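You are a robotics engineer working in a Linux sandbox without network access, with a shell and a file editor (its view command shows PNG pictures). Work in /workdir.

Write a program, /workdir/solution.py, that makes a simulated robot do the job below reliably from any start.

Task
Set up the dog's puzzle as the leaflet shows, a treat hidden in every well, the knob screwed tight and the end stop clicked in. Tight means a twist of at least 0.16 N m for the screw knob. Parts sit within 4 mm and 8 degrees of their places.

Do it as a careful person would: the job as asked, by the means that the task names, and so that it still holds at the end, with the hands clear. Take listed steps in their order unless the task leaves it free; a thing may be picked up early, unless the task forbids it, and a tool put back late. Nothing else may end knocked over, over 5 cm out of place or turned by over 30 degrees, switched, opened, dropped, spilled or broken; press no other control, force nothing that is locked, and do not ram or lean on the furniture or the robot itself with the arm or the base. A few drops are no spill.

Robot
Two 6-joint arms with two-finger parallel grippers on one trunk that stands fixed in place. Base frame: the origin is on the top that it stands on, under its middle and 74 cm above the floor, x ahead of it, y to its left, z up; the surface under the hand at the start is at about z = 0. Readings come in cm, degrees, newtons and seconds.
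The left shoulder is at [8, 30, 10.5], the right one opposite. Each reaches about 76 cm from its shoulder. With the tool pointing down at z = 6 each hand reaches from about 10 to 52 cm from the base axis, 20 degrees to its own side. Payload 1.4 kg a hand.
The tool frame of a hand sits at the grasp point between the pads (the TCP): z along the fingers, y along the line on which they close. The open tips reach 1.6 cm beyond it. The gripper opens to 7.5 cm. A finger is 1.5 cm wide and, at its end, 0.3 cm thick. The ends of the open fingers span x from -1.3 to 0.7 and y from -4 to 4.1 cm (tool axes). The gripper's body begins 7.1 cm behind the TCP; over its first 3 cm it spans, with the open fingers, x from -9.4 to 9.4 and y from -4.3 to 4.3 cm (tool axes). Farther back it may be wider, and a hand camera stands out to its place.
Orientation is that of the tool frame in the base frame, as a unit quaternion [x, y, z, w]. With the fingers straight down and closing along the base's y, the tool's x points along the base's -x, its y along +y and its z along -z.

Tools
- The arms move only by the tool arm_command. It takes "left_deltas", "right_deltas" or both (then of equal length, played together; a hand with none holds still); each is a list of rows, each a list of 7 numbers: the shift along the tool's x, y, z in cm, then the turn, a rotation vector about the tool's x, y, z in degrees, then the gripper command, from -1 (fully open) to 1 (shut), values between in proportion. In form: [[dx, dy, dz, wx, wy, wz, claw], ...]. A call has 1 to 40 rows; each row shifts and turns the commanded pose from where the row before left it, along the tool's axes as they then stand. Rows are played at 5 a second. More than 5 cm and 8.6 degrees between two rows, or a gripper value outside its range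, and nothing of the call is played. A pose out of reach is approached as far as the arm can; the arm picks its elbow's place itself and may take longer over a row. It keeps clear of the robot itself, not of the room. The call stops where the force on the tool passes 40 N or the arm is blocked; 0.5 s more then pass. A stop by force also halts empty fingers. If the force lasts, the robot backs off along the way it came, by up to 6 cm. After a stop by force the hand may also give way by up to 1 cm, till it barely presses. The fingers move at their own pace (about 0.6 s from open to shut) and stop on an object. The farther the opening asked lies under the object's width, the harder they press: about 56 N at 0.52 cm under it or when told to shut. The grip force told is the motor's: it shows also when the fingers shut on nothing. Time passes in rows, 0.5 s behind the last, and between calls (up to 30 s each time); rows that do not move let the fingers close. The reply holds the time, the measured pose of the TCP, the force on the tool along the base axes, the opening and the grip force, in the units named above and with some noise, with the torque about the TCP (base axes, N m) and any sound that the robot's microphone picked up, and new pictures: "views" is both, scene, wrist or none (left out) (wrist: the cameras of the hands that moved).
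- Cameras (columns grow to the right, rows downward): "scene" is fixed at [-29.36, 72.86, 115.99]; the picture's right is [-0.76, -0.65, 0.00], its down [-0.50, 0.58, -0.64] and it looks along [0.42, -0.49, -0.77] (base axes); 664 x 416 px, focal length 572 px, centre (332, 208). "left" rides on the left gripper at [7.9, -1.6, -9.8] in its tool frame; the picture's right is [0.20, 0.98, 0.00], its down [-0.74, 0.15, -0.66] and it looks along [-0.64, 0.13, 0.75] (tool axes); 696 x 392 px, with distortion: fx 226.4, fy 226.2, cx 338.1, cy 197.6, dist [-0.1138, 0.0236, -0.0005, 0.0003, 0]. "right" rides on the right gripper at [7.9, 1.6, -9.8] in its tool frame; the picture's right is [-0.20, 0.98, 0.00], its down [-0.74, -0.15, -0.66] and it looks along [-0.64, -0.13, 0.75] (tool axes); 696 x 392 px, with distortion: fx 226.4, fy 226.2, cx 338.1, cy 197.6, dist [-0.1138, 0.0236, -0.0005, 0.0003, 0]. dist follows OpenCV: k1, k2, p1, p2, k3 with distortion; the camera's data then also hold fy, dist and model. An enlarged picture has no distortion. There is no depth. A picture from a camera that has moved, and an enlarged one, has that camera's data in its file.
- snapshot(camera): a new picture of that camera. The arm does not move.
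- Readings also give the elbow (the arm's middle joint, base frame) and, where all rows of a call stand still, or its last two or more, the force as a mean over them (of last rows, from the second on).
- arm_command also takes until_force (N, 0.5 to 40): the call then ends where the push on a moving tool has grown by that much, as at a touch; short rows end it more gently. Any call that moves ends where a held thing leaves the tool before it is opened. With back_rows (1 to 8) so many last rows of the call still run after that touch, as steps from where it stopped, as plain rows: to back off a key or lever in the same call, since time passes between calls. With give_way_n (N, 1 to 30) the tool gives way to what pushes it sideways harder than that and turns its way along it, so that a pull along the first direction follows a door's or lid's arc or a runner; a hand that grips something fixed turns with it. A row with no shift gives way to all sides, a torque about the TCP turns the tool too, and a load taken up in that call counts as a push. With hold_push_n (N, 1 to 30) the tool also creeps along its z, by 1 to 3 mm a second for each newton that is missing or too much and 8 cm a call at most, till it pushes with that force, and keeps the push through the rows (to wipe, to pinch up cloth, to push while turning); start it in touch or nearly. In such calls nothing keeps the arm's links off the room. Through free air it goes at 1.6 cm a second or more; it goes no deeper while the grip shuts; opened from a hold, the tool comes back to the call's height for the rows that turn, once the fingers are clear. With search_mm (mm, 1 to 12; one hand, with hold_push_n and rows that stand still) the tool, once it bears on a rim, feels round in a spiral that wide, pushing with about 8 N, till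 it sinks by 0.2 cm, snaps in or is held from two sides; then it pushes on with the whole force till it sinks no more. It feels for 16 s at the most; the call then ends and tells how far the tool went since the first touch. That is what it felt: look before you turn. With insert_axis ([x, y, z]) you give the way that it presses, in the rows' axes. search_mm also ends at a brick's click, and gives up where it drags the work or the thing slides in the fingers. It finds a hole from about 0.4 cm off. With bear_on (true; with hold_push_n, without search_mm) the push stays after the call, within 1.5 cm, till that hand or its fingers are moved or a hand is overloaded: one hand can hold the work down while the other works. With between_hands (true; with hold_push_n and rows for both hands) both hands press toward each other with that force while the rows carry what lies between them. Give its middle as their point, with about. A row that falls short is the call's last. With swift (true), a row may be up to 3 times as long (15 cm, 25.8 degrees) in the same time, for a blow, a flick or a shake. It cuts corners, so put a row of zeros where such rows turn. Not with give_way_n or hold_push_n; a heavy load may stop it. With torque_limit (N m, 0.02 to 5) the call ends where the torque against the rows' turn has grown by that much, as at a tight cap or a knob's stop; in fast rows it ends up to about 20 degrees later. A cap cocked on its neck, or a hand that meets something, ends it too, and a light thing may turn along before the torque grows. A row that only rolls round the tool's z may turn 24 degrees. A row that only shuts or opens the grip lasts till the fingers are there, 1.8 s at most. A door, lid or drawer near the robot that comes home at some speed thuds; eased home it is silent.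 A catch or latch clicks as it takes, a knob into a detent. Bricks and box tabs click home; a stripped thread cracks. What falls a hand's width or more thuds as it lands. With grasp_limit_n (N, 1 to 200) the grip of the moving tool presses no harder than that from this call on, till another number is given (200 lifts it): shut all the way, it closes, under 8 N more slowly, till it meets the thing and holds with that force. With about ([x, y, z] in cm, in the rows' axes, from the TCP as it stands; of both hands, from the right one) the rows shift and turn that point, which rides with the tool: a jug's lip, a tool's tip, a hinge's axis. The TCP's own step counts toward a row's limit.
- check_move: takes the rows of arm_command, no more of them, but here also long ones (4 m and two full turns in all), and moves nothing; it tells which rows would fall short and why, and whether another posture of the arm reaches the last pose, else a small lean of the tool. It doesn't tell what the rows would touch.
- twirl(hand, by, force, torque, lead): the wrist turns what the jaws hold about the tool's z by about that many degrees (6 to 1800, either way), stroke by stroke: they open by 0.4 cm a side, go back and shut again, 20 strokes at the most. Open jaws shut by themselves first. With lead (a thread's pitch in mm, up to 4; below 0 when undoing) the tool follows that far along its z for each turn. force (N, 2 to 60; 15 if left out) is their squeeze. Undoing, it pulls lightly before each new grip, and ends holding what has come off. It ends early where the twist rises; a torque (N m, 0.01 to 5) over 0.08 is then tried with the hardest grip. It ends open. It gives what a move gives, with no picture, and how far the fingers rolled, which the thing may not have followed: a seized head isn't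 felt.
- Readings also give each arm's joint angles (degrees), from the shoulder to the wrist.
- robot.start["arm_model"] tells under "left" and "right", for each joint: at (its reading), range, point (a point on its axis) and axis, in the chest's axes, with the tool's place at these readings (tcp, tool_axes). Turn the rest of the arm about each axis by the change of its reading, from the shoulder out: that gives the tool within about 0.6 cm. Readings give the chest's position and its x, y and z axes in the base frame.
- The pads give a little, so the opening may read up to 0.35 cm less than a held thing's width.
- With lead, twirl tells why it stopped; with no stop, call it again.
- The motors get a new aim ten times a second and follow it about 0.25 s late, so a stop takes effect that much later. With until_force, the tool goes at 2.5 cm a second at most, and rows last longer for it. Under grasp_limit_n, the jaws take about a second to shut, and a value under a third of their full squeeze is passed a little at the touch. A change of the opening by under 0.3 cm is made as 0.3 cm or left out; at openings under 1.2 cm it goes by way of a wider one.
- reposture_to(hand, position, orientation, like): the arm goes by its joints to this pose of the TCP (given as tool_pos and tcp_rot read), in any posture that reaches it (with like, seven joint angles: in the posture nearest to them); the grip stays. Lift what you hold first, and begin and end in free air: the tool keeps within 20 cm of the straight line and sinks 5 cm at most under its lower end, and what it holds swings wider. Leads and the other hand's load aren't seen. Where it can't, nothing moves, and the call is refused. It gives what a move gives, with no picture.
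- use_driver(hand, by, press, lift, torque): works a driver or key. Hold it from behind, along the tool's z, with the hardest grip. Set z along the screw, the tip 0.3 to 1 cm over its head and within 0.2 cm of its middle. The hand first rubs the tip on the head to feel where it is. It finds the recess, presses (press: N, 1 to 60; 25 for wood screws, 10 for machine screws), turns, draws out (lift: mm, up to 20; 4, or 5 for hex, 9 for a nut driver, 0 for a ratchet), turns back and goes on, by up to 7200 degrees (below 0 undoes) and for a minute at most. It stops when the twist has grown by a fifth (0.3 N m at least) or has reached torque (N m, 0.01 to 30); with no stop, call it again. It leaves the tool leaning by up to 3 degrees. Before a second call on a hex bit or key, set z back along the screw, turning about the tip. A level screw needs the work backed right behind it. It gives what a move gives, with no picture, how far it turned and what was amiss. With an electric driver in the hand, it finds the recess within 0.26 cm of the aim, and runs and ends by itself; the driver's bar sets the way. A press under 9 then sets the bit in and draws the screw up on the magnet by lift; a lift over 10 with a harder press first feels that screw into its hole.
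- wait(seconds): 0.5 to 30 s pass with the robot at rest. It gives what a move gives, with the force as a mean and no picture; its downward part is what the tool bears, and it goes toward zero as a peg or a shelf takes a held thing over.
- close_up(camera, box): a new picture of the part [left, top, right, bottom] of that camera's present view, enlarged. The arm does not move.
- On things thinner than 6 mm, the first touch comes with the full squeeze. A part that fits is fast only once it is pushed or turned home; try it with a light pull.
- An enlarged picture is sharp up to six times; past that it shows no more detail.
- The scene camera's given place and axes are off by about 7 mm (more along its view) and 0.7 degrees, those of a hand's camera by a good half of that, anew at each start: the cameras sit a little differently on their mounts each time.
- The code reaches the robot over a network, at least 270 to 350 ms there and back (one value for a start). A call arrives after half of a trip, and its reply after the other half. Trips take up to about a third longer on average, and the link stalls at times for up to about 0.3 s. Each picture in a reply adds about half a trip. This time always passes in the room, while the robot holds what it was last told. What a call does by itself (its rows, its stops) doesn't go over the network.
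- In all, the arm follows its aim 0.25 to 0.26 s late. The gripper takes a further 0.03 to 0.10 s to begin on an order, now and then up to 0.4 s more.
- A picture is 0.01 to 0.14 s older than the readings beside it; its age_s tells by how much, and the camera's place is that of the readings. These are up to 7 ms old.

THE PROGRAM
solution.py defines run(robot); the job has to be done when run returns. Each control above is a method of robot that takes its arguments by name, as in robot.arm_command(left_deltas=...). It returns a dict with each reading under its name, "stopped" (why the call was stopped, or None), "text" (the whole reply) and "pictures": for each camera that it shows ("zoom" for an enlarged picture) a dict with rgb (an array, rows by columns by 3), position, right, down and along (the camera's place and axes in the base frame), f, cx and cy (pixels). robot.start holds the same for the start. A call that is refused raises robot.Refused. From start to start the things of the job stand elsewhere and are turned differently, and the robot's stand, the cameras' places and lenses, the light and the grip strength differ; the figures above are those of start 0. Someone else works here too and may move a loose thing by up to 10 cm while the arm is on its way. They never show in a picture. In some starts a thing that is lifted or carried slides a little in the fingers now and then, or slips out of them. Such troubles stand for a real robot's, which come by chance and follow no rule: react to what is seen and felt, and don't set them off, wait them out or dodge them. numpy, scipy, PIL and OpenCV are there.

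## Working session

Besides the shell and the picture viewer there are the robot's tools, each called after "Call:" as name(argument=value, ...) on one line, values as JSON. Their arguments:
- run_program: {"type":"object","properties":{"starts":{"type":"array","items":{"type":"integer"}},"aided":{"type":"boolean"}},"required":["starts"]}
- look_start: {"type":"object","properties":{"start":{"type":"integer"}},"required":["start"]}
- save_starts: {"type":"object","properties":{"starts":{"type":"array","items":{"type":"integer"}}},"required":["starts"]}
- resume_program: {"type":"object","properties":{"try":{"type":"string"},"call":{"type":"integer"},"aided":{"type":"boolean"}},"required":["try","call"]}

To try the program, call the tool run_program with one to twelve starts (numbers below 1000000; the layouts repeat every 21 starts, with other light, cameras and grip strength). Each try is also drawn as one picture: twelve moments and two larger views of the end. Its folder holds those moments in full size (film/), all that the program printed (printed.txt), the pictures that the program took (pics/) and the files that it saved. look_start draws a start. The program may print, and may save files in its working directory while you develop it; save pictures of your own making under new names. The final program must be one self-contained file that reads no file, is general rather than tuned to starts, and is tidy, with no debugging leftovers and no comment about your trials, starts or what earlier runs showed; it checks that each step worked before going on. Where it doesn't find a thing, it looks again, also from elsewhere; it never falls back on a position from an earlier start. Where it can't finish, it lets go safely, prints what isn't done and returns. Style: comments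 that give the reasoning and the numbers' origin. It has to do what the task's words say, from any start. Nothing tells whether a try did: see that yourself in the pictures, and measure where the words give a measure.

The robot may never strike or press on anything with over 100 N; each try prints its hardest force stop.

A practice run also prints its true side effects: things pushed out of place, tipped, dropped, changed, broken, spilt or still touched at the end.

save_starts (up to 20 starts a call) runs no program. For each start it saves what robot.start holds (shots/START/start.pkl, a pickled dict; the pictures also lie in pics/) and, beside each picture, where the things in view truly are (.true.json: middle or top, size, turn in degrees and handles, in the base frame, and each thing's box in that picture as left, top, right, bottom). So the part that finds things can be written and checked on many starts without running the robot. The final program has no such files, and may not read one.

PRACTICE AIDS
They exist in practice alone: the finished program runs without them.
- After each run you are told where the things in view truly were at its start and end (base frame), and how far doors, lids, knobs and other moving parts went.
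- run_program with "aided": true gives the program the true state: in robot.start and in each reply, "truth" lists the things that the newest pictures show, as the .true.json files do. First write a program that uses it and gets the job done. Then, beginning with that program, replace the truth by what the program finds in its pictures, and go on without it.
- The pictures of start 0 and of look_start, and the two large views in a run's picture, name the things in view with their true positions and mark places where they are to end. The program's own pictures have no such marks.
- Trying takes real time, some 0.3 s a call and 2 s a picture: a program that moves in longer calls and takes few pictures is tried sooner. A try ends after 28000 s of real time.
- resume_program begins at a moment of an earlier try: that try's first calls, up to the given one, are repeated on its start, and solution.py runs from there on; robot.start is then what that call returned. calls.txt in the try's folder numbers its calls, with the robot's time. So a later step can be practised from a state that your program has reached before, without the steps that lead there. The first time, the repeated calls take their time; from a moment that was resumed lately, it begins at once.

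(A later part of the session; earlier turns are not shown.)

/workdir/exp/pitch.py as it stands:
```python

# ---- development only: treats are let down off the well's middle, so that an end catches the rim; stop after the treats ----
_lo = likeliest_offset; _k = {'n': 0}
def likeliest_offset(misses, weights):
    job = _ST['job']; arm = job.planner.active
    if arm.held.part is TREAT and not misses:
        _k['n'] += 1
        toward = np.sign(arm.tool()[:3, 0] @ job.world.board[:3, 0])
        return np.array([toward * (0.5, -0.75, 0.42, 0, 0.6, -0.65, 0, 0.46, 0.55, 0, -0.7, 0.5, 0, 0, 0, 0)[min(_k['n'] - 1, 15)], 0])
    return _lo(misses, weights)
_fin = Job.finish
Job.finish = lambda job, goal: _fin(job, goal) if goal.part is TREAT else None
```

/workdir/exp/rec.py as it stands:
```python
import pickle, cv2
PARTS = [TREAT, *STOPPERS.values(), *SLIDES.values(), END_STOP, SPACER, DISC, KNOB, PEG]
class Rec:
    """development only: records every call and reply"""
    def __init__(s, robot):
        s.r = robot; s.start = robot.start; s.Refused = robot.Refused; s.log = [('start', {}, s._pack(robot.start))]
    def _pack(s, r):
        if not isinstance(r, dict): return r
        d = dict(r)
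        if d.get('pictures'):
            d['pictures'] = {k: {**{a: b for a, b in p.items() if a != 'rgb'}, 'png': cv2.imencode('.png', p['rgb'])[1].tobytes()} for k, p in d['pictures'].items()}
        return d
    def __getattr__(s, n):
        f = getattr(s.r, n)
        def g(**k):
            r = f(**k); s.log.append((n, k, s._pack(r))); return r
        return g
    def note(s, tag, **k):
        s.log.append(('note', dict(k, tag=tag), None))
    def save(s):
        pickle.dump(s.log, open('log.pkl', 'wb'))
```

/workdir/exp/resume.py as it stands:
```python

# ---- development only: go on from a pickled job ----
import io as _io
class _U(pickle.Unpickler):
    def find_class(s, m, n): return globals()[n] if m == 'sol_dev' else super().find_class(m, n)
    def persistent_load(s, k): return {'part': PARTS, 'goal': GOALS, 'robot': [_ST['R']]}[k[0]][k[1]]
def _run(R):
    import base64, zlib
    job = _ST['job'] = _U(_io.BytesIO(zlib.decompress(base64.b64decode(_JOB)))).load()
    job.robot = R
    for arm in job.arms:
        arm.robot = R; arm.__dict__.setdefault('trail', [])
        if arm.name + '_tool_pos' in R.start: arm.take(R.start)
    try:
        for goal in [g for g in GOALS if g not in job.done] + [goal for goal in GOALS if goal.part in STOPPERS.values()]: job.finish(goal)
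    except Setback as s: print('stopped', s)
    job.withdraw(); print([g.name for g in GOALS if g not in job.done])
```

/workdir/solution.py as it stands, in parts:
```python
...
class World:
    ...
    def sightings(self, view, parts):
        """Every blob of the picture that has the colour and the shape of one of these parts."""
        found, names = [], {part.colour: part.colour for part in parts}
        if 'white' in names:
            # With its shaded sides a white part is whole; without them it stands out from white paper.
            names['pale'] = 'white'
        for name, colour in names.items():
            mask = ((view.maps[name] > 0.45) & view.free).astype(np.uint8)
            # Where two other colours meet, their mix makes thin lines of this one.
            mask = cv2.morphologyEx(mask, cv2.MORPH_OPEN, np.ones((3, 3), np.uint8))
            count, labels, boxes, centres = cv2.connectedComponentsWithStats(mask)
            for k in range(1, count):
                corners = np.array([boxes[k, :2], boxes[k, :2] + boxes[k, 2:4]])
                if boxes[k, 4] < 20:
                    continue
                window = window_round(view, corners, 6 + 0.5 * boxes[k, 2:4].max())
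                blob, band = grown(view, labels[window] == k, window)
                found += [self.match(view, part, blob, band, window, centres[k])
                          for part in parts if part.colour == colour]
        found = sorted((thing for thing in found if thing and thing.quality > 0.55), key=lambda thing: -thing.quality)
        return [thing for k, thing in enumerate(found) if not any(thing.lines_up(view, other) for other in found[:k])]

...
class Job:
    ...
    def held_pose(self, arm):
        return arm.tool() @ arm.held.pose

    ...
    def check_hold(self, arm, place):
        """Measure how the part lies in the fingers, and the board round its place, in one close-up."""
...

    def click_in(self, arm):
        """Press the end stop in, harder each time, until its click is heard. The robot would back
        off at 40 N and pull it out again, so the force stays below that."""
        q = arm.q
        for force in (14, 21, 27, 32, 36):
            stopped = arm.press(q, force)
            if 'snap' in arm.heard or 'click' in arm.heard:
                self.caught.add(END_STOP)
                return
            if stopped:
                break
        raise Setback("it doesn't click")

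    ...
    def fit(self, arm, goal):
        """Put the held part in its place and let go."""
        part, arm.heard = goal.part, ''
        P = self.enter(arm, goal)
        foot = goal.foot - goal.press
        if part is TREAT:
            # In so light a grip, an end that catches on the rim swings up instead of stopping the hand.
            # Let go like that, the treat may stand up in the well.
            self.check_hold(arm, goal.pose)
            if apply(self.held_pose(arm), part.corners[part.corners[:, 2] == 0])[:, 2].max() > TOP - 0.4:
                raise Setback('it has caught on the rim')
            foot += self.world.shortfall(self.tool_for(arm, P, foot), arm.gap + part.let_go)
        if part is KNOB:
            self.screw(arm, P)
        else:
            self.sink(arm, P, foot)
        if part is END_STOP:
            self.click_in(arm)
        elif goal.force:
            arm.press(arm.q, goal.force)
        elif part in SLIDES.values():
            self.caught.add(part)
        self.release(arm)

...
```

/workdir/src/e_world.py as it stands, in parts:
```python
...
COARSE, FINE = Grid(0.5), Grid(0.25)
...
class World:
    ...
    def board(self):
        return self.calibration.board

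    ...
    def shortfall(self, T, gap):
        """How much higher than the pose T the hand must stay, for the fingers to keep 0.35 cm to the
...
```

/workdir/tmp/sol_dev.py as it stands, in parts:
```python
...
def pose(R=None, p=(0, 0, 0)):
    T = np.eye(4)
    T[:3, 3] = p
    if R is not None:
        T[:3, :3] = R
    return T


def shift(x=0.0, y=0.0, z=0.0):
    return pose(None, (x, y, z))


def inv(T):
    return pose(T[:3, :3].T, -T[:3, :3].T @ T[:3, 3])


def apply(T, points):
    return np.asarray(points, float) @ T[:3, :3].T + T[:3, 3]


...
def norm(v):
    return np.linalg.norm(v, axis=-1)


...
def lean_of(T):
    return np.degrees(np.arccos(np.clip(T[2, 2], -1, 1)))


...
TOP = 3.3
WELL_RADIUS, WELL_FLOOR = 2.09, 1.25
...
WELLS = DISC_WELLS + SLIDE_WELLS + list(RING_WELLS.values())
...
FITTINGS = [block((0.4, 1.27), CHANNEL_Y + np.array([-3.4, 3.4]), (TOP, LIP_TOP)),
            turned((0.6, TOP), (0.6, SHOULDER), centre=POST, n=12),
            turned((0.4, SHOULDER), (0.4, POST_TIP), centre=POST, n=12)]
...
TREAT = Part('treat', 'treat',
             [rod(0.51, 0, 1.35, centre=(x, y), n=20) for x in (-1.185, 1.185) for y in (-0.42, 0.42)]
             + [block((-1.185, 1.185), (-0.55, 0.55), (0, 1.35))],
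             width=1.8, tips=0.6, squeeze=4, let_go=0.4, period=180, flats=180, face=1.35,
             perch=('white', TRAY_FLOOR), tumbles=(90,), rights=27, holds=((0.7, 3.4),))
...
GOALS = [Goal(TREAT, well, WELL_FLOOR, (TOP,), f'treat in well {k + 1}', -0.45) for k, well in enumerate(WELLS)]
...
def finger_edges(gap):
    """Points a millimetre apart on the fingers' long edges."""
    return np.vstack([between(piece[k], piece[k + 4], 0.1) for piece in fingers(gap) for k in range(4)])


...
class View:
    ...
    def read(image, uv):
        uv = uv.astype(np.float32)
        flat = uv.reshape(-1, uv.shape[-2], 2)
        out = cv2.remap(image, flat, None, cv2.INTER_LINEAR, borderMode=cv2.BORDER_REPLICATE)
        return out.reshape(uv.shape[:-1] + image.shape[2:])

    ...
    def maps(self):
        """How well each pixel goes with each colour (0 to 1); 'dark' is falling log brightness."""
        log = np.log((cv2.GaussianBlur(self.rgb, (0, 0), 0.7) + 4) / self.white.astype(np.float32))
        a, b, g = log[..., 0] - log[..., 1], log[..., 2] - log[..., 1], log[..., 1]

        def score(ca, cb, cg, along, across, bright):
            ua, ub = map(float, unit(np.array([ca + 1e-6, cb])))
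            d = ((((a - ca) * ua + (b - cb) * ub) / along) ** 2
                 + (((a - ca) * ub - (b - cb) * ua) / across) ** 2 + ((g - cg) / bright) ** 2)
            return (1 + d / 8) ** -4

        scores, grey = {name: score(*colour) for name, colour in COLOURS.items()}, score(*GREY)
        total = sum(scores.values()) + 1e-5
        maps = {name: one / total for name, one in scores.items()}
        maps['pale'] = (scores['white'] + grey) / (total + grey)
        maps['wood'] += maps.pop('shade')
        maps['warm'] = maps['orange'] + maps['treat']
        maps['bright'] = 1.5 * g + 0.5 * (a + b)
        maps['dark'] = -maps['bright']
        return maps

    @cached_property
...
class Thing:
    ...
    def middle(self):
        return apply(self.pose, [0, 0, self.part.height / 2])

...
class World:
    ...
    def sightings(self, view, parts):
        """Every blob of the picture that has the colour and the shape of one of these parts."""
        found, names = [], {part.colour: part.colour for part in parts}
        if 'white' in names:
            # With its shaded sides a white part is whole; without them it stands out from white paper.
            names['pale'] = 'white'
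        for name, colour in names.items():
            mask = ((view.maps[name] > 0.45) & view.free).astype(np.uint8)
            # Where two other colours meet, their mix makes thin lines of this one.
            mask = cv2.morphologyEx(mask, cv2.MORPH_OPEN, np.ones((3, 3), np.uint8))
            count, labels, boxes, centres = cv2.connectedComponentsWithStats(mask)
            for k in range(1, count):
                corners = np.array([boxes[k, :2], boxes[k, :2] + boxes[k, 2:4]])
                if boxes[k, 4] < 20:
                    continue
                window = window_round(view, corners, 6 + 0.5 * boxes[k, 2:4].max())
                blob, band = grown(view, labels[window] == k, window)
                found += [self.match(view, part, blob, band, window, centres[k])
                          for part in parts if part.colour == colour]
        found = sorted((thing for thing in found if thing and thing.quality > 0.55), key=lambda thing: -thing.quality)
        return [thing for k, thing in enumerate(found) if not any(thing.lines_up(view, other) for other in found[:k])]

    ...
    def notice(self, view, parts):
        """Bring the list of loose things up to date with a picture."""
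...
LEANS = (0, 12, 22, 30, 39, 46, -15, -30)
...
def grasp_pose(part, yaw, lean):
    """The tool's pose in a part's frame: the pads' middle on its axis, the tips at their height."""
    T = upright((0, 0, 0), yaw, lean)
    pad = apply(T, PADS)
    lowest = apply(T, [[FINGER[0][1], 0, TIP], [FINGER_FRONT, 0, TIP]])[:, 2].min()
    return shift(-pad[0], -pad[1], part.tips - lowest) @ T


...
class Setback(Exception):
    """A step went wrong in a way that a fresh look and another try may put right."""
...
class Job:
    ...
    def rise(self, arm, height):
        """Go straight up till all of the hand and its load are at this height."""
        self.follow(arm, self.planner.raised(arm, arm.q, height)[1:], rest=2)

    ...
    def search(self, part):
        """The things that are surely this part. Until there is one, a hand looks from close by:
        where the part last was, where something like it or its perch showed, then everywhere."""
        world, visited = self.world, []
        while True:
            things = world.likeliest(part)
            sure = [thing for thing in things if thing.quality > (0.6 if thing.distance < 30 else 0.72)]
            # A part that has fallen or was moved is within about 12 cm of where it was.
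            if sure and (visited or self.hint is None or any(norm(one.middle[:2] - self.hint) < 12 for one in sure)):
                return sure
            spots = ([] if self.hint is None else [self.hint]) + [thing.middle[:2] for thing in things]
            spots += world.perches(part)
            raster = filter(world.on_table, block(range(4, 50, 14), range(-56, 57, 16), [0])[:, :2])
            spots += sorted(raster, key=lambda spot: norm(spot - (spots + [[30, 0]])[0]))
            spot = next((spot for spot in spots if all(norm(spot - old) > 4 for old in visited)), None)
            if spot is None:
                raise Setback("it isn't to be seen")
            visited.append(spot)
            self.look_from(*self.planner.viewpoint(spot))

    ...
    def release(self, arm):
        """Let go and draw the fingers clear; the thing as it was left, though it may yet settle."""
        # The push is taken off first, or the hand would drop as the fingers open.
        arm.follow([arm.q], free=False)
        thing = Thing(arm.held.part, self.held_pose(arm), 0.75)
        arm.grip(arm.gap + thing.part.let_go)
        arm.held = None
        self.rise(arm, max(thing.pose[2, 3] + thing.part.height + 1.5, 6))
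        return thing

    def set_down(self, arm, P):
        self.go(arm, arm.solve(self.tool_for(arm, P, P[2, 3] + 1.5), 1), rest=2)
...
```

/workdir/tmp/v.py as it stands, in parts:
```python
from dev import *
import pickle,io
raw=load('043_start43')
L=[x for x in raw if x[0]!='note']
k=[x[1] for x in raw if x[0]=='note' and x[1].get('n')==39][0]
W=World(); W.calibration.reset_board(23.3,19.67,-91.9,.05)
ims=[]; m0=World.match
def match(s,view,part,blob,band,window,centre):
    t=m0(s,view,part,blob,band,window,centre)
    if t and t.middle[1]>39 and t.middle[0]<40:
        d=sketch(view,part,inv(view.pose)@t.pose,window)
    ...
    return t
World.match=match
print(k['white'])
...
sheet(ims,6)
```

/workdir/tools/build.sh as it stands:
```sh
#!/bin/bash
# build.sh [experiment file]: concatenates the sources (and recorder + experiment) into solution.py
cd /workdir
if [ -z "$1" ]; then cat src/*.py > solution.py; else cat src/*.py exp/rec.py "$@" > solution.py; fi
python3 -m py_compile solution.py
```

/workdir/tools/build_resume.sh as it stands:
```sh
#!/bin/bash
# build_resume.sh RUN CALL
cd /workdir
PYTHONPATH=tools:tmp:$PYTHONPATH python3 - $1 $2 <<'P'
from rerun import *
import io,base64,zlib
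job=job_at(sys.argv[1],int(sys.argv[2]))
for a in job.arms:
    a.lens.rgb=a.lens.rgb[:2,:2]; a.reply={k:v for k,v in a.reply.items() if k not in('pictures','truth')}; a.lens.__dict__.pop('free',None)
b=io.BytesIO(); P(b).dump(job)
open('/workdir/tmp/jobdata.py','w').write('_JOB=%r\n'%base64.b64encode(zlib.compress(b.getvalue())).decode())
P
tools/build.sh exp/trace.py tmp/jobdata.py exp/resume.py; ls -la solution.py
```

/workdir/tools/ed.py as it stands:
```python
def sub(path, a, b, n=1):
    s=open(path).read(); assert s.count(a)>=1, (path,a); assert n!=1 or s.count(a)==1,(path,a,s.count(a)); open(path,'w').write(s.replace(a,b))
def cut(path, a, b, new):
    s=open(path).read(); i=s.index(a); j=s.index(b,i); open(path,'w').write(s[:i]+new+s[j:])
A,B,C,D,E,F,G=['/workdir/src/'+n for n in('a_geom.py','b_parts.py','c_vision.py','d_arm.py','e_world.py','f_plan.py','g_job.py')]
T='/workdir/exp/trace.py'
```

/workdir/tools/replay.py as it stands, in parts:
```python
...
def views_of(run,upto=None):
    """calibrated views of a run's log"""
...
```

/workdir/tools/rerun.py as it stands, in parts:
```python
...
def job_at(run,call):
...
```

View /workdir/tmp/a.png

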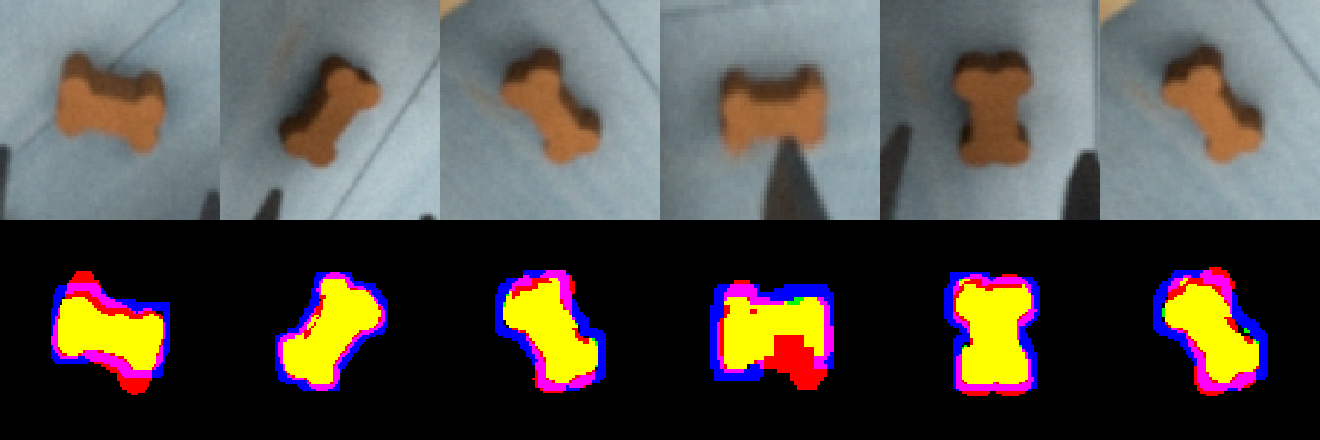

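```bash
cd /workdir && cp -r src /tmp/src_before_brown && PYTHONPATH=tools:$PYTHONPATH python3 - <<'P'
from ed import *
sub(C,"""        maps['warm'] = maps['orange'] + maps['treat']
""","""        maps['warm'] = maps['orange'] + maps['treat']
        # Where a treat's rim blurs into the table, or its walls mirror that, they look like shaded wood.
        by_treat, by_table = (cv2.dilate(maps[name], np.ones((n, n))) > 0.6 for name, n in (('treat', 13), ('table', 19)))
        maps['brown'] = maps['treat'] + maps['wood'] * (by_treat & by_table)
""")
sub(E,"""            names['pale'] = 'white'
""","""            names['pale'] = 'white'
        if 'treat' in names:
            names['brown'] = 'treat'
""")
sub(G,"""            if spot is None:
                raise Setback("it isn't to be seen")""","""            if spot is None:
                world.mistaken = []   # it may have been one of those after all
                raise Setback("it isn't to be seen")""")
sub(G,"""        \"\"\"Let go and draw the fingers clear; the thing as it was left, though it may yet settle.\"\"\"""","""        \"\"\"Let go and draw the fingers clear; the thing as it is likely to have settled.\"\"\"""")
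sub(G,"""        self.rise(arm, max(thing.pose[2, 3] + thing.part.height + 1.5, 6))
""","""        self.rise(arm, max(thing.pose[2, 3] + thing.part.height + 1.5, 6))
        if lean_of(thing.pose) < thing.part.rights + 1:
            thing.pose = thing.footing
""")
P
PYTHONPATH=tools:tmp:$PYTHONPATH python3 tmp/v.py
cat > tmp/w.py <<'P'
from replay import *
for run in sys.argv[1:]:
    W,arms,V,scenes,truth=views_of(run,60)
    tr=[np.array(t['centre']) for t in truth if 'treat' in t['name']]
    res={}
    for mode in('plain','brown'):
        good=[];bad=[]
        for v in V:
            if mode=='plain':
                m=v.maps; keep=m['brown']; m['brown']=m['treat']*0
            else: v.maps['brown']=v.maps['treat']+v.maps['wood']*((cv2.dilate(v.maps['treat'],np.ones((13,13)))>.6)&(cv2.dilate(v.maps['table'],np.ones((19,19)))>.6))
            W.loose=[]; W.notice(v,[TREAT])
            for t in W.loose: (good if min(norm(t.middle-c) for c in tr)<3 else bad).append(t)
        print(run,mode,'true',len(good),'%.2f'%np.mean([t.quality for t in good]),'false',[(t.middle[:2].round().tolist(),round(float(t.quality),2)) for t in bad if t.quality>.6],flush=True)
P
PYTHONPATH=tools:tmp:$PYTHONPATH timeout 500 python3 tmp/w.py 026_start22 026_start23 026_start27 026_start32 026_start37
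```

```text
[137. 156. 162.]
207
  q 0.51 iou 0.59 blob 755 drawn 1274 {'table': 0.39, 'white': 0.09, 'wood': 0.28, 'black': 0.1}
  q 0.87 iou 0.87 blob 1139 drawn 1301 {'table': 0.81, 'white': 0.03, 'wood': 0.02, 'black': 0.07}
  q 0.33 iou 0.37 blob 385 drawn 750 {'table': 0.47, 'white': 0.03, 'wood': 0.02, 'black': 0.24}
221
  q 0.67 iou 0.77 blob 984 drawn 1278 {'table': 0.39, 'white': 0.13, 'wood': 0.05, 'black': 0.35}
  q 0.89 iou 0.90 blob 1159 drawn 1265 {'table': 0.67, 'white': 0.06, 'wood': 0.01, 'black': 0.19}
227
  q 0.61 iou 0.68 blob 678 drawn 973 {'table': 0.44, 'white': 0.11, 'wood': 0.11, 'black': 0.23}
  q 0.88 iou 0.88 blob 890 drawn 1009 {'table': 0.79, 'white': 0.05, 'wood': 0.01, 'black': 0.09}
  q 0.26 iou 0.29 blob 152 drawn 461 {'table': 0.51, 'white': 0.05, 'wood': 0.03, 'black': 0.02}
239
  q 0.61 iou 0.55 blob 361 drawn 633 {'table': 0.39, 'white': 0.13, 'wood': 0.14, 'black': 0.23}
  q 0.88 iou 0.75 blob 478 drawn 633 {'table': 0.84, 'white': 0.06, 'wood': 0.01, 'black': 0.04}
241
  q 0.59 iou 0.71 blob 875 drawn 1228 {'table': 0.32, 'white': 0.07, 'wood': 0.12, 'black': 0.38}
  q 0.85 iou 0.89 blob 1106 drawn 1247 {'table': 0.62, 'white': 0.04, 'wood': 0.01, 'black': 0.26}
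  q 0.21 iou 0.23 blob 347 drawn 1061 {'table': 0.48, 'white': 0.02, 'wood': 0.02, 'black': 0.06}
248
  q 0.56 iou 0.63 blob 606 drawn 938 {'table': 0.44, 'white': 0.14, 'wood': 0.12, 'black': 0.2}
  q 0.87 iou 0.87 blob 855 drawn 979 {'table': 0.8, 'white': 0.06, 'wood': 0.01, 'black': 0.07}
026_start22 plain true 76 0.80 false []
026_start22 brown true 76 0.81 false [([32.0, 32.0], 0.73), ([31.0, 33.0], 0.65)]
026_start23 plain true 68 0.80 false [([38.0, 55.0], 0.61), ([37.0, 56.0], 0.63), ([35.0, 56.0], 0.65)]
026_start23 brown true 69 0.81 false [([38.0, 55.0], 0.62), ([37.0, 56.0], 0.63), ([35.0, 56.0], 0.65)]
026_start27 plain true 64 0.79 false []
026_start27 brown true 65 0.80 false [([46.0, 58.0], 0.61)]
026_start32 plain true 67 0.75 false []
026_start32 brown true 75 0.76 false []
026_start37 plain true 63 0.79 false []
026_start37 brown true 66 0.80 false [([38.0, 40.0], 0.77), ([34.0, 42.0], 0.61), ([37.0, 41.0], 0.69)]
```

View /workdir/tmp/a.png

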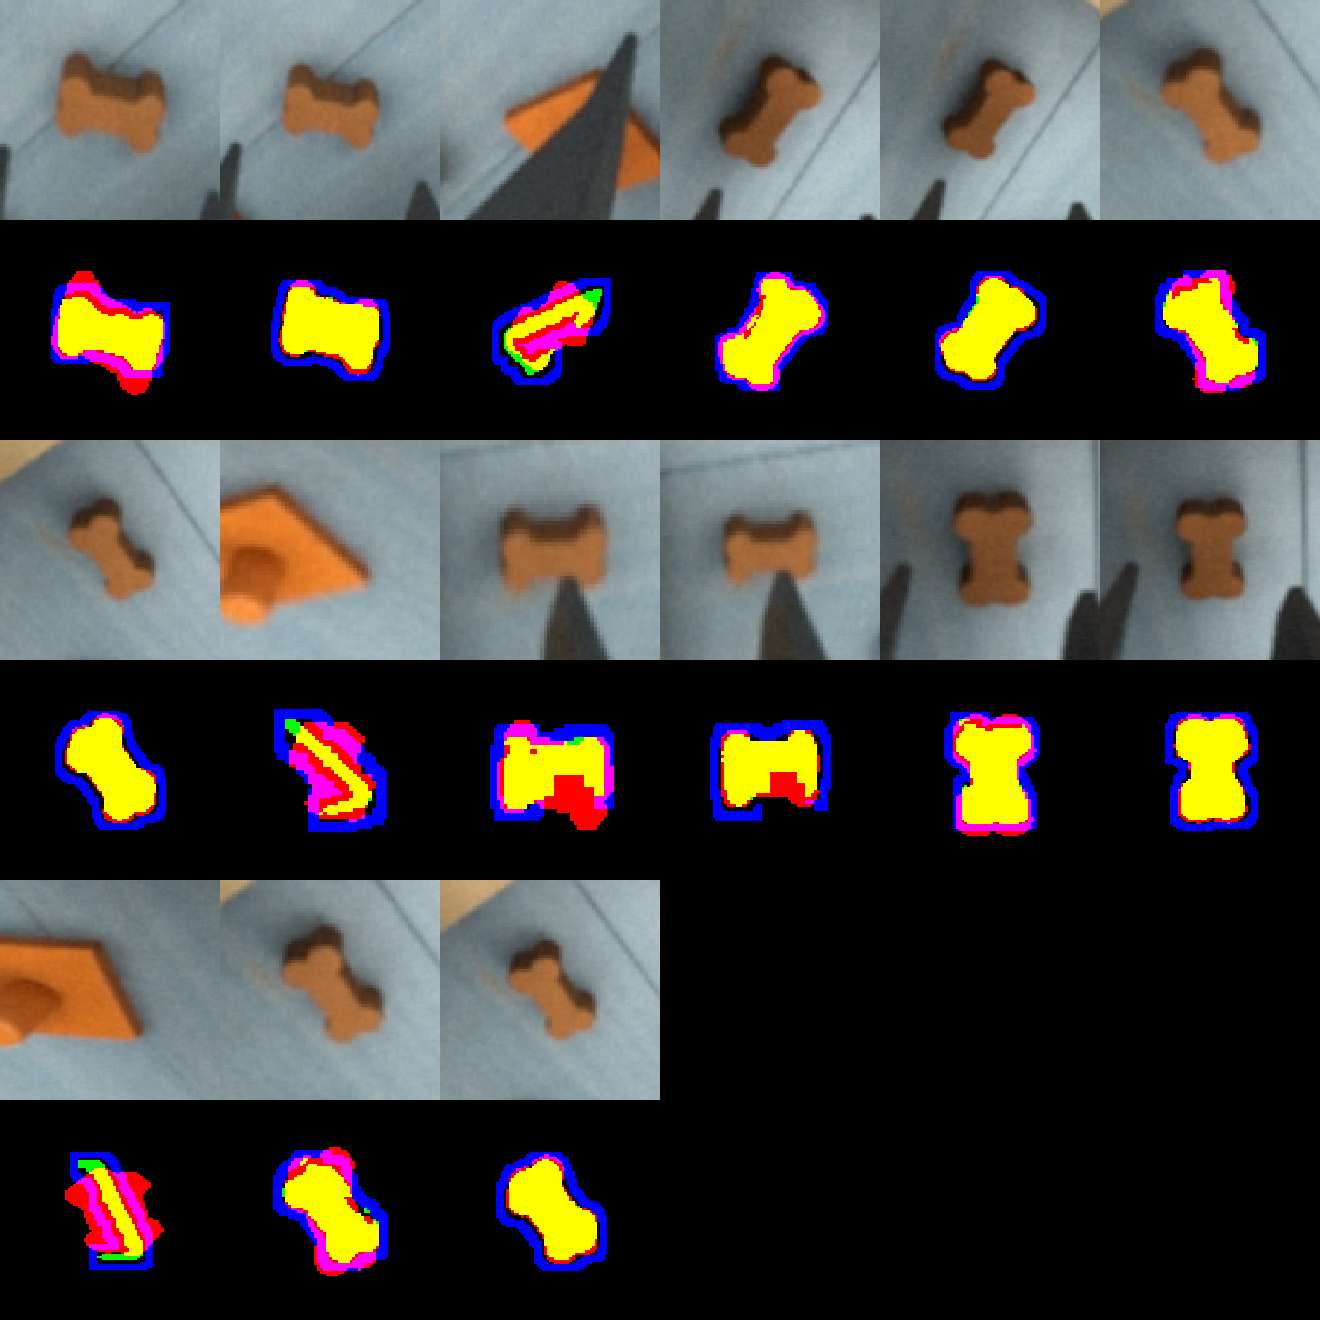

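```bash
cd /workdir && sed -i "s/round(float(t.quality),2)) for t in bad/round(float(t.quality),2),round(t.distance)) for t in bad/; s/for mode in('plain','brown')/for mode in('brown',)/" tmp/w.py && PYTHONPATH=tools:tmp:$PYTHONPATH timeout 500 python3 tmp/w.py 026_start22 026_start27 026_start37 026_start31 026_start35 026_start26; grep -h "loose orange" runs/026_start22/dbg.txt runs/026_start37/dbg.txt; awk 'length>120{print FILENAME": "FNR}' src/*.py
```

```text
026_start22 brown true 76 0.81 false [([32.0, 32.0], 0.73, 66), ([31.0, 33.0], 0.65, 61)]
026_start27 brown true 65 0.80 false [([46.0, 58.0], 0.61, 74)]
026_start37 brown true 66 0.80 false [([38.0, 40.0], 0.77, 65), ([34.0, 42.0], 0.61, 64), ([37.0, 41.0], 0.69, 55)]
026_start31 brown true 80 0.76 false [([50.0, 47.0], 0.62, 70), ([19.0, 16.0], 0.67, 37)]
026_start35 brown true 71 0.79 false [([43.0, 45.0], 0.73, 66), ([41.0, 47.0], 0.67, 66), ([42.0, 44.0], 0.75, 77), ([30.0, 24.0], 0.65, 24)]
026_start26 brown true 64 0.81 false [([58.0, 32.0], 0.6, 68), ([56.0, 32.0], 0.68, 67)]
[35 166]    loose orange slide [38.3 44.8 -0. ] 168 q0.90 d28 lean 0 
[36 167]    loose orange slide [41.  51.1 -0. ] 24 q0.81 d32 lean 0 
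src/c_vision.py: 112
```

```bash
cd /workdir && PYTHONPATH=tools:$PYTHONPATH python3 - <<'P'
from ed import *
sub(C,"""        by_treat, by_table = (cv2.dilate(maps[name], np.ones((n, n))) > 0.6 for name, n in (('treat', 13), ('table', 19)))
        maps['brown'] = maps['treat'] + maps['wood'] * (by_treat & by_table)
""","""        near = [cv2.dilate(maps[name], np.ones((n, n))) > 0.6 for name, n in (('treat', 13), ('table', 19))]
        maps['brown'] = maps['treat'] + maps['wood'] * np.all(near, 0)
""")
sub(E,"""                if boxes[k, 4] < 20:
                    continue
""","""                # From afar the orange slide blurs to brown, too; 150 pixels are a treat at 40 cm.
                if boxes[k, 4] < (150 if name == 'brown' else 20):
                    continue
""")
P
awk 'length>120{print FILENAME": "FNR}' src/*.py; tools/build_resume.sh 035_start43 35 && cat exp/pitch.py >> solution.py && sed -i 's/(0.5, -0.75, 0.42, 0, 0.6, -0.65, 0, 0.46, 0.55, 0, -0.7, 0.5, 0, 0, 0, 0)/(-0.75, 0, 0, -0.8, 0, 0.45, 0, 0, -0.75, 0, 0.45, 0, 0, 0, 0, 0)/' solution.py
```

```text
-rw-r--r-- 1 agent agent 884488 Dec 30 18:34 solution.py
```

Call:
resume_program(try="035_start43", call=35)

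```text
start 43: the program ran to its end; ended at 683 s after 254 calls; force stops 0; side effects: none; picture: runs/044_start43/film.png
truly, at the start (base frame, cm): dog puzzle board middle [23.2, 19.7, 3.9], turned -92.0 degrees; bone shaped treat middle [15.7, -6.0, 1.1], turned -2.0 degrees; bone shaped treat middle [15.7, -10.9, 1.1], turned 3.0 degrees; bone shaped treat middle [15.6, -15.8, 1.1], turned -5.0 degrees; bone shaped treat middle [15.6, -20.7, 1.1], turned -8.0 degrees; bone shaped treat middle [21.1, -6.0, 1.1], turned 8.0 degrees; bone shaped treat middle [21.1, -10.9, 1.1], turned 1.0 degrees; bone shaped treat middle [21.0, -15.8, 1.1], turned 2.0 degrees; bone shaped treat middle [21.0, -20.7, 1.1], turned 1.0 degrees; red stopper middle [33.1, -16.7, 2.0], turned 157.0 degrees; green stopper middle [2.9, 13.7, 2.0], turned 126.0 degrees; yellow stopper middle [28.3, -34.0, 2.0], turned -153.0 degrees; blue slide middle [28.2, 51.1, 1.6], turned -164.0 degrees; orange slide middle [37.6, 44.8, 1.6], turned -14.0 degrees; spacer ring middle [39.8, 24.7, 2.3], turned -100.0 degrees; puzzle disc middle [13.3, 55.5, 1.4], turned -160.0 degrees
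truly, at the end (base frame, cm): dog puzzle board middle [23.2, 19.7, 3.9], turned -92.0 degrees; bone shaped treat middle [21.0, 25.6, 1.9], turned -91.0 degrees; bone shaped treat middle [28.1, 29.2, 1.9], turned -91.0 degrees; bone shaped treat middle [28.1, 16.6, 1.9], turned 88.0 degrees; bone shaped treat middle [28.2, 10.2, 1.9], turned 89.0 degrees; bone shaped treat middle [18.5, 16.1, 1.9], turned -92.0 degrees; bone shaped treat middle [21.4, 33.8, 1.9], turned 91.0 degrees; bone shaped treat middle [27.8, 3.9, 1.9], turned 88.0 degrees; bone shaped treat middle [18.1, 10.6, 1.9], turned 90.0 degrees; red stopper middle [33.1, -16.7, 2.0], turned 157.0 degrees; green stopper middle [2.9, 13.7, 2.0], turned 126.0 degrees; yellow stopper middle [28.3, -34.0, 2.0], turned -153.0 degrees; blue slide middle [28.2, 51.1, 1.6], turned -164.0 degrees; orange slide middle [37.6, 44.8, 1.6], turned -14.0 degrees; spacer ring middle [39.8, 24.7, 2.3], turned -100.0 degrees; puzzle disc middle [13.3, 55.5, 1.4], turned -160.0 degrees
Setback with the treat in well 3: it isn't where it was.
Setback with the treat in well 5: there is no way for the arm.
Setback with the treat in well 5: it has caught on the rim.
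['red stopper', 'green stopper', 'yellow stopper', 'blue slide', 'orange slide', 'end stop', 'spacer ring', 'disc', 'screw knob', 'locking peg']
```

```bash
cd /workdir && tools/build.sh && grep "GOAL\|SEAT\|RIM\|SETBACK\|release\|recover\|SAID\|plan" runs/044_start43/dbg.txt | cut -c1-130
```

```text
[0 167] GOAL treat in well 1
[0 167]   plan treat [ 15.6 -10.8   0.4] tilt 0 ('left', 'cost 3.1 lean 0') None
[4 182]   plan treat [ 15.7 -10.9   0.4] tilt 0 ('left', 'cost 3.0 lean -0') None
[22 218]     RIM treat 3.3 missed 1 [0.66 0.11] IN [-0.06 -0.09]
[24 220]     release at [-9.74  4.59  2.25] [-2.  2. -1.]
[29 224]     SEAT treat in well 1 True [0.12 0.1  0.05 0.21 0.8  0.8 ]
[29 224] GOAL treat in well 2
[29 224]   plan treat [ 21.1 -10.9   0.4] tilt 0 ('left', 'cost 2.5 lean 0') None
[32 235]   plan treat [ 21.1 -11.    0.4] tilt 0 ('left', 'cost 2.0 lean -0') None
[44 261]     RIM treat 3.3 missed 0 IN [-0.05  0.04]
[46 263]     release at [-13.82  -2.28   2.51] [ 1.  0. -2.]
[51 267]     SEAT treat in well 2 True [0.08 0.16 0.06 0.85 1.16 3.08]
[51 267] GOAL treat in well 3
[51 267]   plan treat [15.8 -5.9  0.4] tilt 0 ('left', 'cost 2.0 lean 0') None
[53 277] SETBACK it isn't where it was
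[53 277]   recover left 3.65 None
[56 284]   plan treat [ 19.2 -11.2   0.4] tilt 0 ('left', 'cost 2.1 lean 0') None
[59 288]   plan treat [ 19.  -11.2   0.4] tilt 0 ('left', 'cost 2.6 lean -0') None
[73 316]     RIM treat 3.3 missed 0 IN [-0.06 -0.12]
[75 319]     release at [-5.8  -2.4   2.64] [ 0.  1. -2.]
[80 323]     SEAT treat in well 3 True [0.16 0.02 0.08 0.21 0.03 0.71]
[80 323] GOAL treat in well 4
[80 323]   plan treat [21.2 -6.   0.4] tilt 0 ('left', 'cost 2.2 lean 0') None
[83 334]   plan treat [21.3 -6.   0. ] tilt 0 ('left', 'cost 4.2 lean -0') None
[100 367]     RIM treat 3.3 missed 1 [0.97 0.09] IN [-0.11  0.08]
[102 369]     release at [ 3.95 -4.65  2.18] [ 0. -2.  0.]
[107 373]     SEAT treat in well 4 True [0.25 0.07 0.06 0.04 0.38 0.22]
[107 373] GOAL treat in well 5
[107 373]   plan treat [ 15.6 -20.6   0.4] tilt 0 ('right', 'cost 2.6 lean 0') None
[111 391]   plan treat [ 15.7 -20.8   0. ] tilt 0 ('right', 'cost 4.2 lean 0') None
[122 414]     RIM treat 3.3 missed 0 IN [ 0.16 -0.05]
[123 414] SETBACK there is no way for the arm
[123 414]   recover right 1.85 treat
[128 426]     release at [49.19 14.24  0.  ] [1. 1. 2.]
[131 431]   plan treat [ 15.7 -15.8   0.4] tilt 0 ('left', 'cost 3.2 lean 12') None
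[135 445]   plan treat [ 15.7 -15.8   0.4] tilt 0 ('left', 'cost 3.2 lean 12') None
[148 472]     RIM treat 3.3 missed 0 IN [-0.32  0.02]
[149 472] SETBACK it has caught on the rim
[149 472]   recover left 1.87 treat
[154 485]     release at [-34.77  12.51   0.19] [-2. -0.  7.]
[157 489]   plan treat [ 21.  -20.9   0.4] tilt 0 ('right', 'cost 5.5 lean 0') None
[161 499]   plan treat [ 20.9 -20.8   0.4] tilt 0 ('right', 'cost 5.0 lean 0') None
[173 523]     RIM treat 3.3 missed 0 IN [-0.12  0.04]
[175 526]     release at [ 9.35 -4.61  2.54] [-3. -9. -3.]
[180 530]     SEAT treat in well 5 True [0.21 0.13 0.06 0.01 0.04 1.34]
[180 530] GOAL treat in well 6
[180 530]   plan treat [37.  54.   0.2] tilt 0 ('left', 'cost 3.2 lean 0') None
[184 546]   plan treat [36.9 53.9 -0. ] tilt 0 ('left', 'cost 2.9 lean -0') None
[195 570]     RIM treat 3.3 missed 0 IN [0.02 0.01]
[197 573]     release at [2.91 5.08 1.89] [ 1. -0.  1.]
[202 577]     SEAT treat in well 6 True [0.02 0.14 0.07 1.03 0.05 0.09]
[202 577] GOAL treat in well 7
[202 577]   plan treat [ 35.7 -29.8   0. ] tilt 0 ('right', 'cost 1.5 lean 12') None
[206 593]   plan treat [ 35.5 -29.9  -0. ] tilt 0 ('right', 'cost 1.2 lean 12') None
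[223 623]     RIM treat 3.3 missed 1 [-0.82 -0.  ] IN [-0.01  0.04]
[225 625]     release at [9.29 5.22 2.2 ] [0. 1. 1.]
[230 629]     SEAT treat in well 7 True [0.04 0.1  0.01 0.69 1.88 0.31]
[230 629] GOAL treat in well 8
[230 629]   plan treat [ 21.  -15.9   0.4] tilt 0 ('right', 'cost 1.3 lean 0') None
[233 640]   plan treat [ 21.2 -15.9   0. ] tilt 0 ('right', 'cost 4.8 lean 12') None
[236 644]   plan treat [ 21.  -15.9   0.4] tilt 0 ('right', 'cost 1.5 lean 12') None
[246 665]     RIM treat 3.3 missed 0 IN [-0.04 -0.03]
[248 667]     release at [15.72  5.17  1.72] [-0. -1.  1.]
[253 672]     SEAT treat in well 8 True [0.1  0.13 0.03 0.57 1.77 0.82]
```

```bash
cd /workdir && awk '/^\[118 /,/^\[126 /' runs/044_start43/dbg.txt | cut -c1-170; ls shots | tr '\n' ' '; cat > tmp/x.py <<'P'
from rerun import *
import json,glob,re
job=job_at('035_start43',35)
W=job.world; W.loose=[]; W.bare[:]=True; W.tall=lambda: np.zeros(COARSE.shape,bool)
src=open('/workdir/src/e_world.py').read()
def short(m):
    def f(self,T,gap):
        points = apply(inv(self.board) @ T, finger_edges(round(gap, 1)))
        floor = np.where(norm(points[:, None, :2] - WELLS).min(1) < WELL_RADIUS - m, WELL_FLOOR, TOP)
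        for piece in FITTINGS:
            over = ((points > piece.min(0) - 0.25) & (points < piece.max(0) + 0.25))[:, :2].all(1)
            floor = np.maximum(floor, over * piece[:, 2].max())
        return max((floor - points[:, 2]).max(), 0)
    return f
for m in(.25,.3,.35):
    World.shortfall=short(m)
    print(m,[[round(float(W.shortfall(W.board@shift(z=.45)@GOALS[k].pose@grasp_pose(TREAT,0,l),2.2)),2) for l in LEANS] for k in(0,4)])
P
PYTHONPATH=tools:tmp:$PYTHONPATH python3 tmp/x.py
```

```text
[118 408]     update 272/286 surprise 0.6 [ 0.01  0.02  0.02 -0.02  0.05  0.02]
[119 408]     update 92/94 surprise 2.2 [-0.01  0.    0.01  0.04  0.06  0.01]
[119 408]     measure #18 treat 64/85 step [-0.01  0.02  0.17  0.15  2.32 -0.78] z 6.09 vs truth None
[119 408]     blend [-0.08  0.03  0.05  0.04  0.45 -0.72] surprise 5.6
[121 412]     align [ 0.03 -0.03 -0.18]
[122 414]     sink to 2.40 got 2.19 off [-0.06 -0.15] F [2. 4. 2.] gap 1.85
[122 414]     RIM treat 3.3 missed 0 IN [ 0.16 -0.05]
[123 414]     see_board None
[123 414]     measure #19 treat 54/85 step [-0.29 -0.01 -0.1  -0.26  7.9   2.57] z 2.09 vs truth None
[123 414]     blend [-0.17 -0.04  0.03 -0.07  1.27  2.56] surprise 43.4
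[123 414]     blend [-0.27 -0.02 -0.07 -0.15  7.72  2.5 ] surprise 2.9
[123 414] SETBACK there is no way for the arm
[123 414]   recover right 1.85 treat
[126 422]     see_board None
0 1 10 11 12 13 14 15 16 17 18 19 2 3 4 5 6 7 8 9 0.25 [[0.0, 0.0, 0.0, 0.0, 0.07, 0.11, 0.27, 0.55], [0.24, 0.29, 0.39, 0.52, 0.7, 0.87, 0.27, 0.55]]
0.3 [[0.0, 0.0, 0.0, 0.05, 0.15, 0.17, 0.34, 0.59], [0.24, 0.29, 0.39, 0.52, 0.7, 0.87, 0.34, 0.59]]
0.35 [[0.09, 0.11, 0.16, 0.13, 0.22, 0.24, 0.34, 0.63], [0.24, 0.29, 0.39, 0.52, 0.7, 0.87, 0.34, 0.63]]
```

```bash
cd /workdir && PYTHONPATH=tools:$PYTHONPATH python3 - <<'P'
from ed import *
cut(G,"            # In so light a grip, an end that catches","            foot += self.world.shortfall(","            self.check_ends(arm, goal)\n")
sub(G,"""    def click_in(self, arm):
""","""    def check_ends(self, arm, goal):
        \"\"\"In so light a grip, a treat's end that catches on the rim swings up instead of stopping
        the hand. Let go like that, the treat may stand up in the well.\"\"\"
        before = arm.held.pose
        with suppress(Setback):   # a well can be too dark to tell
            self.check_hold(arm, goal.pose)
        underside = TREAT.corners[TREAT.corners[:, 2] == 0]
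        if apply(self.held_pose(arm), underside)[:, 2].max() > TOP - 0.35:
            raise Setback('it has caught on the rim')
        arm.held.pose = before   # a lesser swing stays, as the well has no room to tilt the hand

    def click_in(self, arm):
""")
P
diff -r /tmp/src_run037 src; awk 'length>120{print FILENAME": "FNR}' src/*.py; tools/build.sh && cp solution.py /tmp/solution_final_045.py && rm -rf /tmp/src_run045 && cp -r src /tmp/src_run045 && cat tools/verify.py
```

```text
diff -r /tmp/src_run037/c_vision.py src/c_vision.py
110a111,113
>         # Where a treat's rim blurs into the table, or its walls mirror that, they look like shaded wood.
>         near = [cv2.dilate(maps[name], np.ones((n, n))) > 0.6 for name, n in (('treat', 13), ('table', 19))]
>         maps['brown'] = maps['treat'] + maps['wood'] * np.all(near, 0)
420c423,424
<         # Its distance is judged by its size, which is known to about 1 %.
---
>         # Its distance is judged by its size, which is known to about 1 %; of a held treat so little
>         # shows that it is 5 %.
423c427
<         doubt[:3, :3] += np.outer(eye, eye) * 0.01 ** 2
---
>         doubt[:3, :3] += np.outer(eye, eye) * (0.05 if part is TREAT and gap else 0.01) ** 2
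diff -r /tmp/src_run037/e_world.py src/e_world.py
187c187,188
<         solid = (ray[..., 2] < TOP) & (norm(ray[..., None, :2] - WELLS).min(-1) > WELL_RADIUS - 0.08)
---
>         solid = (np.abs(ray) < [19, 10, TOP]).all(-1)
>         solid &= norm(ray[..., None, :2] - WELLS).min(-1) > WELL_RADIUS - 0.08
193,194c194,195
<         """How much higher than the pose T the hand must stay, for the fingers to keep 0.25 cm to the
<         side of the wells' rims and of the channel's walls."""
---
>         """How much higher than the pose T the hand must stay, for the fingers to keep 0.35 cm to the
>         side of the wells' rims, and the 0.25 cm that the channel has to spare to the side of its walls."""
196c197
<         floor = np.where(norm(points[:, None, :2] - WELLS).min(1) < WELL_RADIUS - 0.25, WELL_FLOOR, TOP)
---
>         floor = np.where(norm(points[:, None, :2] - WELLS).min(1) < WELL_RADIUS - 0.35, WELL_FLOOR, TOP)
242a244,245
>         if 'treat' in names:
>             names['brown'] = 'treat'
250c253,254
<                 if boxes[k, 4] < 20:
---
>                 # From afar the orange slide blurs to brown, too; 150 pixels are a treat at 40 cm.
>                 if boxes[k, 4] < (150 if name == 'brown' else 20):
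diff -r /tmp/src_run037/g_job.py src/g_job.py
196a197
>                 world.mistaken = []   # it may have been one of those after all
297a299
>         view.sunk = partial(self.world.sunk, view)
313c315
<         """Let go and draw the fingers clear; the thing as it was left, though it may yet settle."""
---
>         """Let go and draw the fingers clear; the thing as it is likely to have settled."""
319a322,323
>         if lean_of(thing.pose) < thing.part.rights + 1:
>             thing.pose = thing.footing
406a411,421
>     def check_ends(self, arm, goal):
>         """In so light a grip, a treat's end that catches on the rim swings up instead of stopping
>         the hand. Let go like that, the treat may stand up in the well."""
>         before = arm.held.pose
>         with suppress(Setback):   # a well can be too dark to tell
>             self.check_hold(arm, goal.pose)
>         underside = TREAT.corners[TREAT.corners[:, 2] == 0]
>         if apply(self.held_pose(arm), underside)[:, 2].max() > TOP - 0.35:
>             raise Setback('it has caught on the rim')
>         arm.held.pose = before   # a lesser swing stays, as the well has no room to tilt the hand
> 
502a518
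>             self.check_ends(arm, goal)
"""verify.py: truth lines (stdin: start bx by yaw then name x y z [yaw]) -> misses; and a sheet of the wells"""
from dev import *
import json
def wells(run,board):
    got={k:[] for k in range(8)}; W=apply(board,np.c_[np.array(WELLS),np.full(8,2.5)])[:,:2]
    for f in sorted(glob.glob(f'runs/{run}/pics/*zoom.png')):
        d=json.load(open(f[:-4]+'.json')); p,a=np.array(d['position']),np.array(d['along'])
        a=a+(348-d['cx'])/d['f']*np.array(d['right'])+(196-d['cy'])/d['f']*np.array(d['down'])
        c=(p+a*(2.5-p[2])/a[2])[:2]; k=norm(W-c).argmin()
        if norm(W[k]-c)<3.6: got[k].append(f)
    ims=[]
    for k in range(8):
        f=got[k][min(1,len(got[k])-1)]; im=cv2.imread(f)[...,::-1]; h,w=im.shape[:2]
        ims.append(label(cv2.resize(im[:,w//2-h//2:w//2+h//2],(170,170)),run.split('start')[1]+' w%d'%(k+1)))
    return ims
names=['red stopper','green stopper','yellow stopper','blue slide','orange slide','disc','locking peg','screw knob','end stop']
ims=[]
for line in sys.stdin:
    run,*v=line.split(); v=np.array(v,float); B=pose(rz(v[2]),[v[0],v[1],0]); P=v[3:].reshape(-1,2)
    # the board's turn is printed to a degree, so refine it from the parts themselves
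    G=np.array([next(g for g in GOALS if g.name==n).spot for n in names])
    yaws=v[2]+np.linspace(-.5,.5,21); e=lambda y: norm(G@rz(y)[:2,:2].T+v[:2]-P)
    y=min(yaws,key=lambda y:(e(y)**2).sum()); print(run,'worst miss %.2f cm'%e(y).max(),names[e(y).argmax()])
    ims+=wells(run,B)
sheet(ims,8,'/workdir/tmp/wells.png')
```

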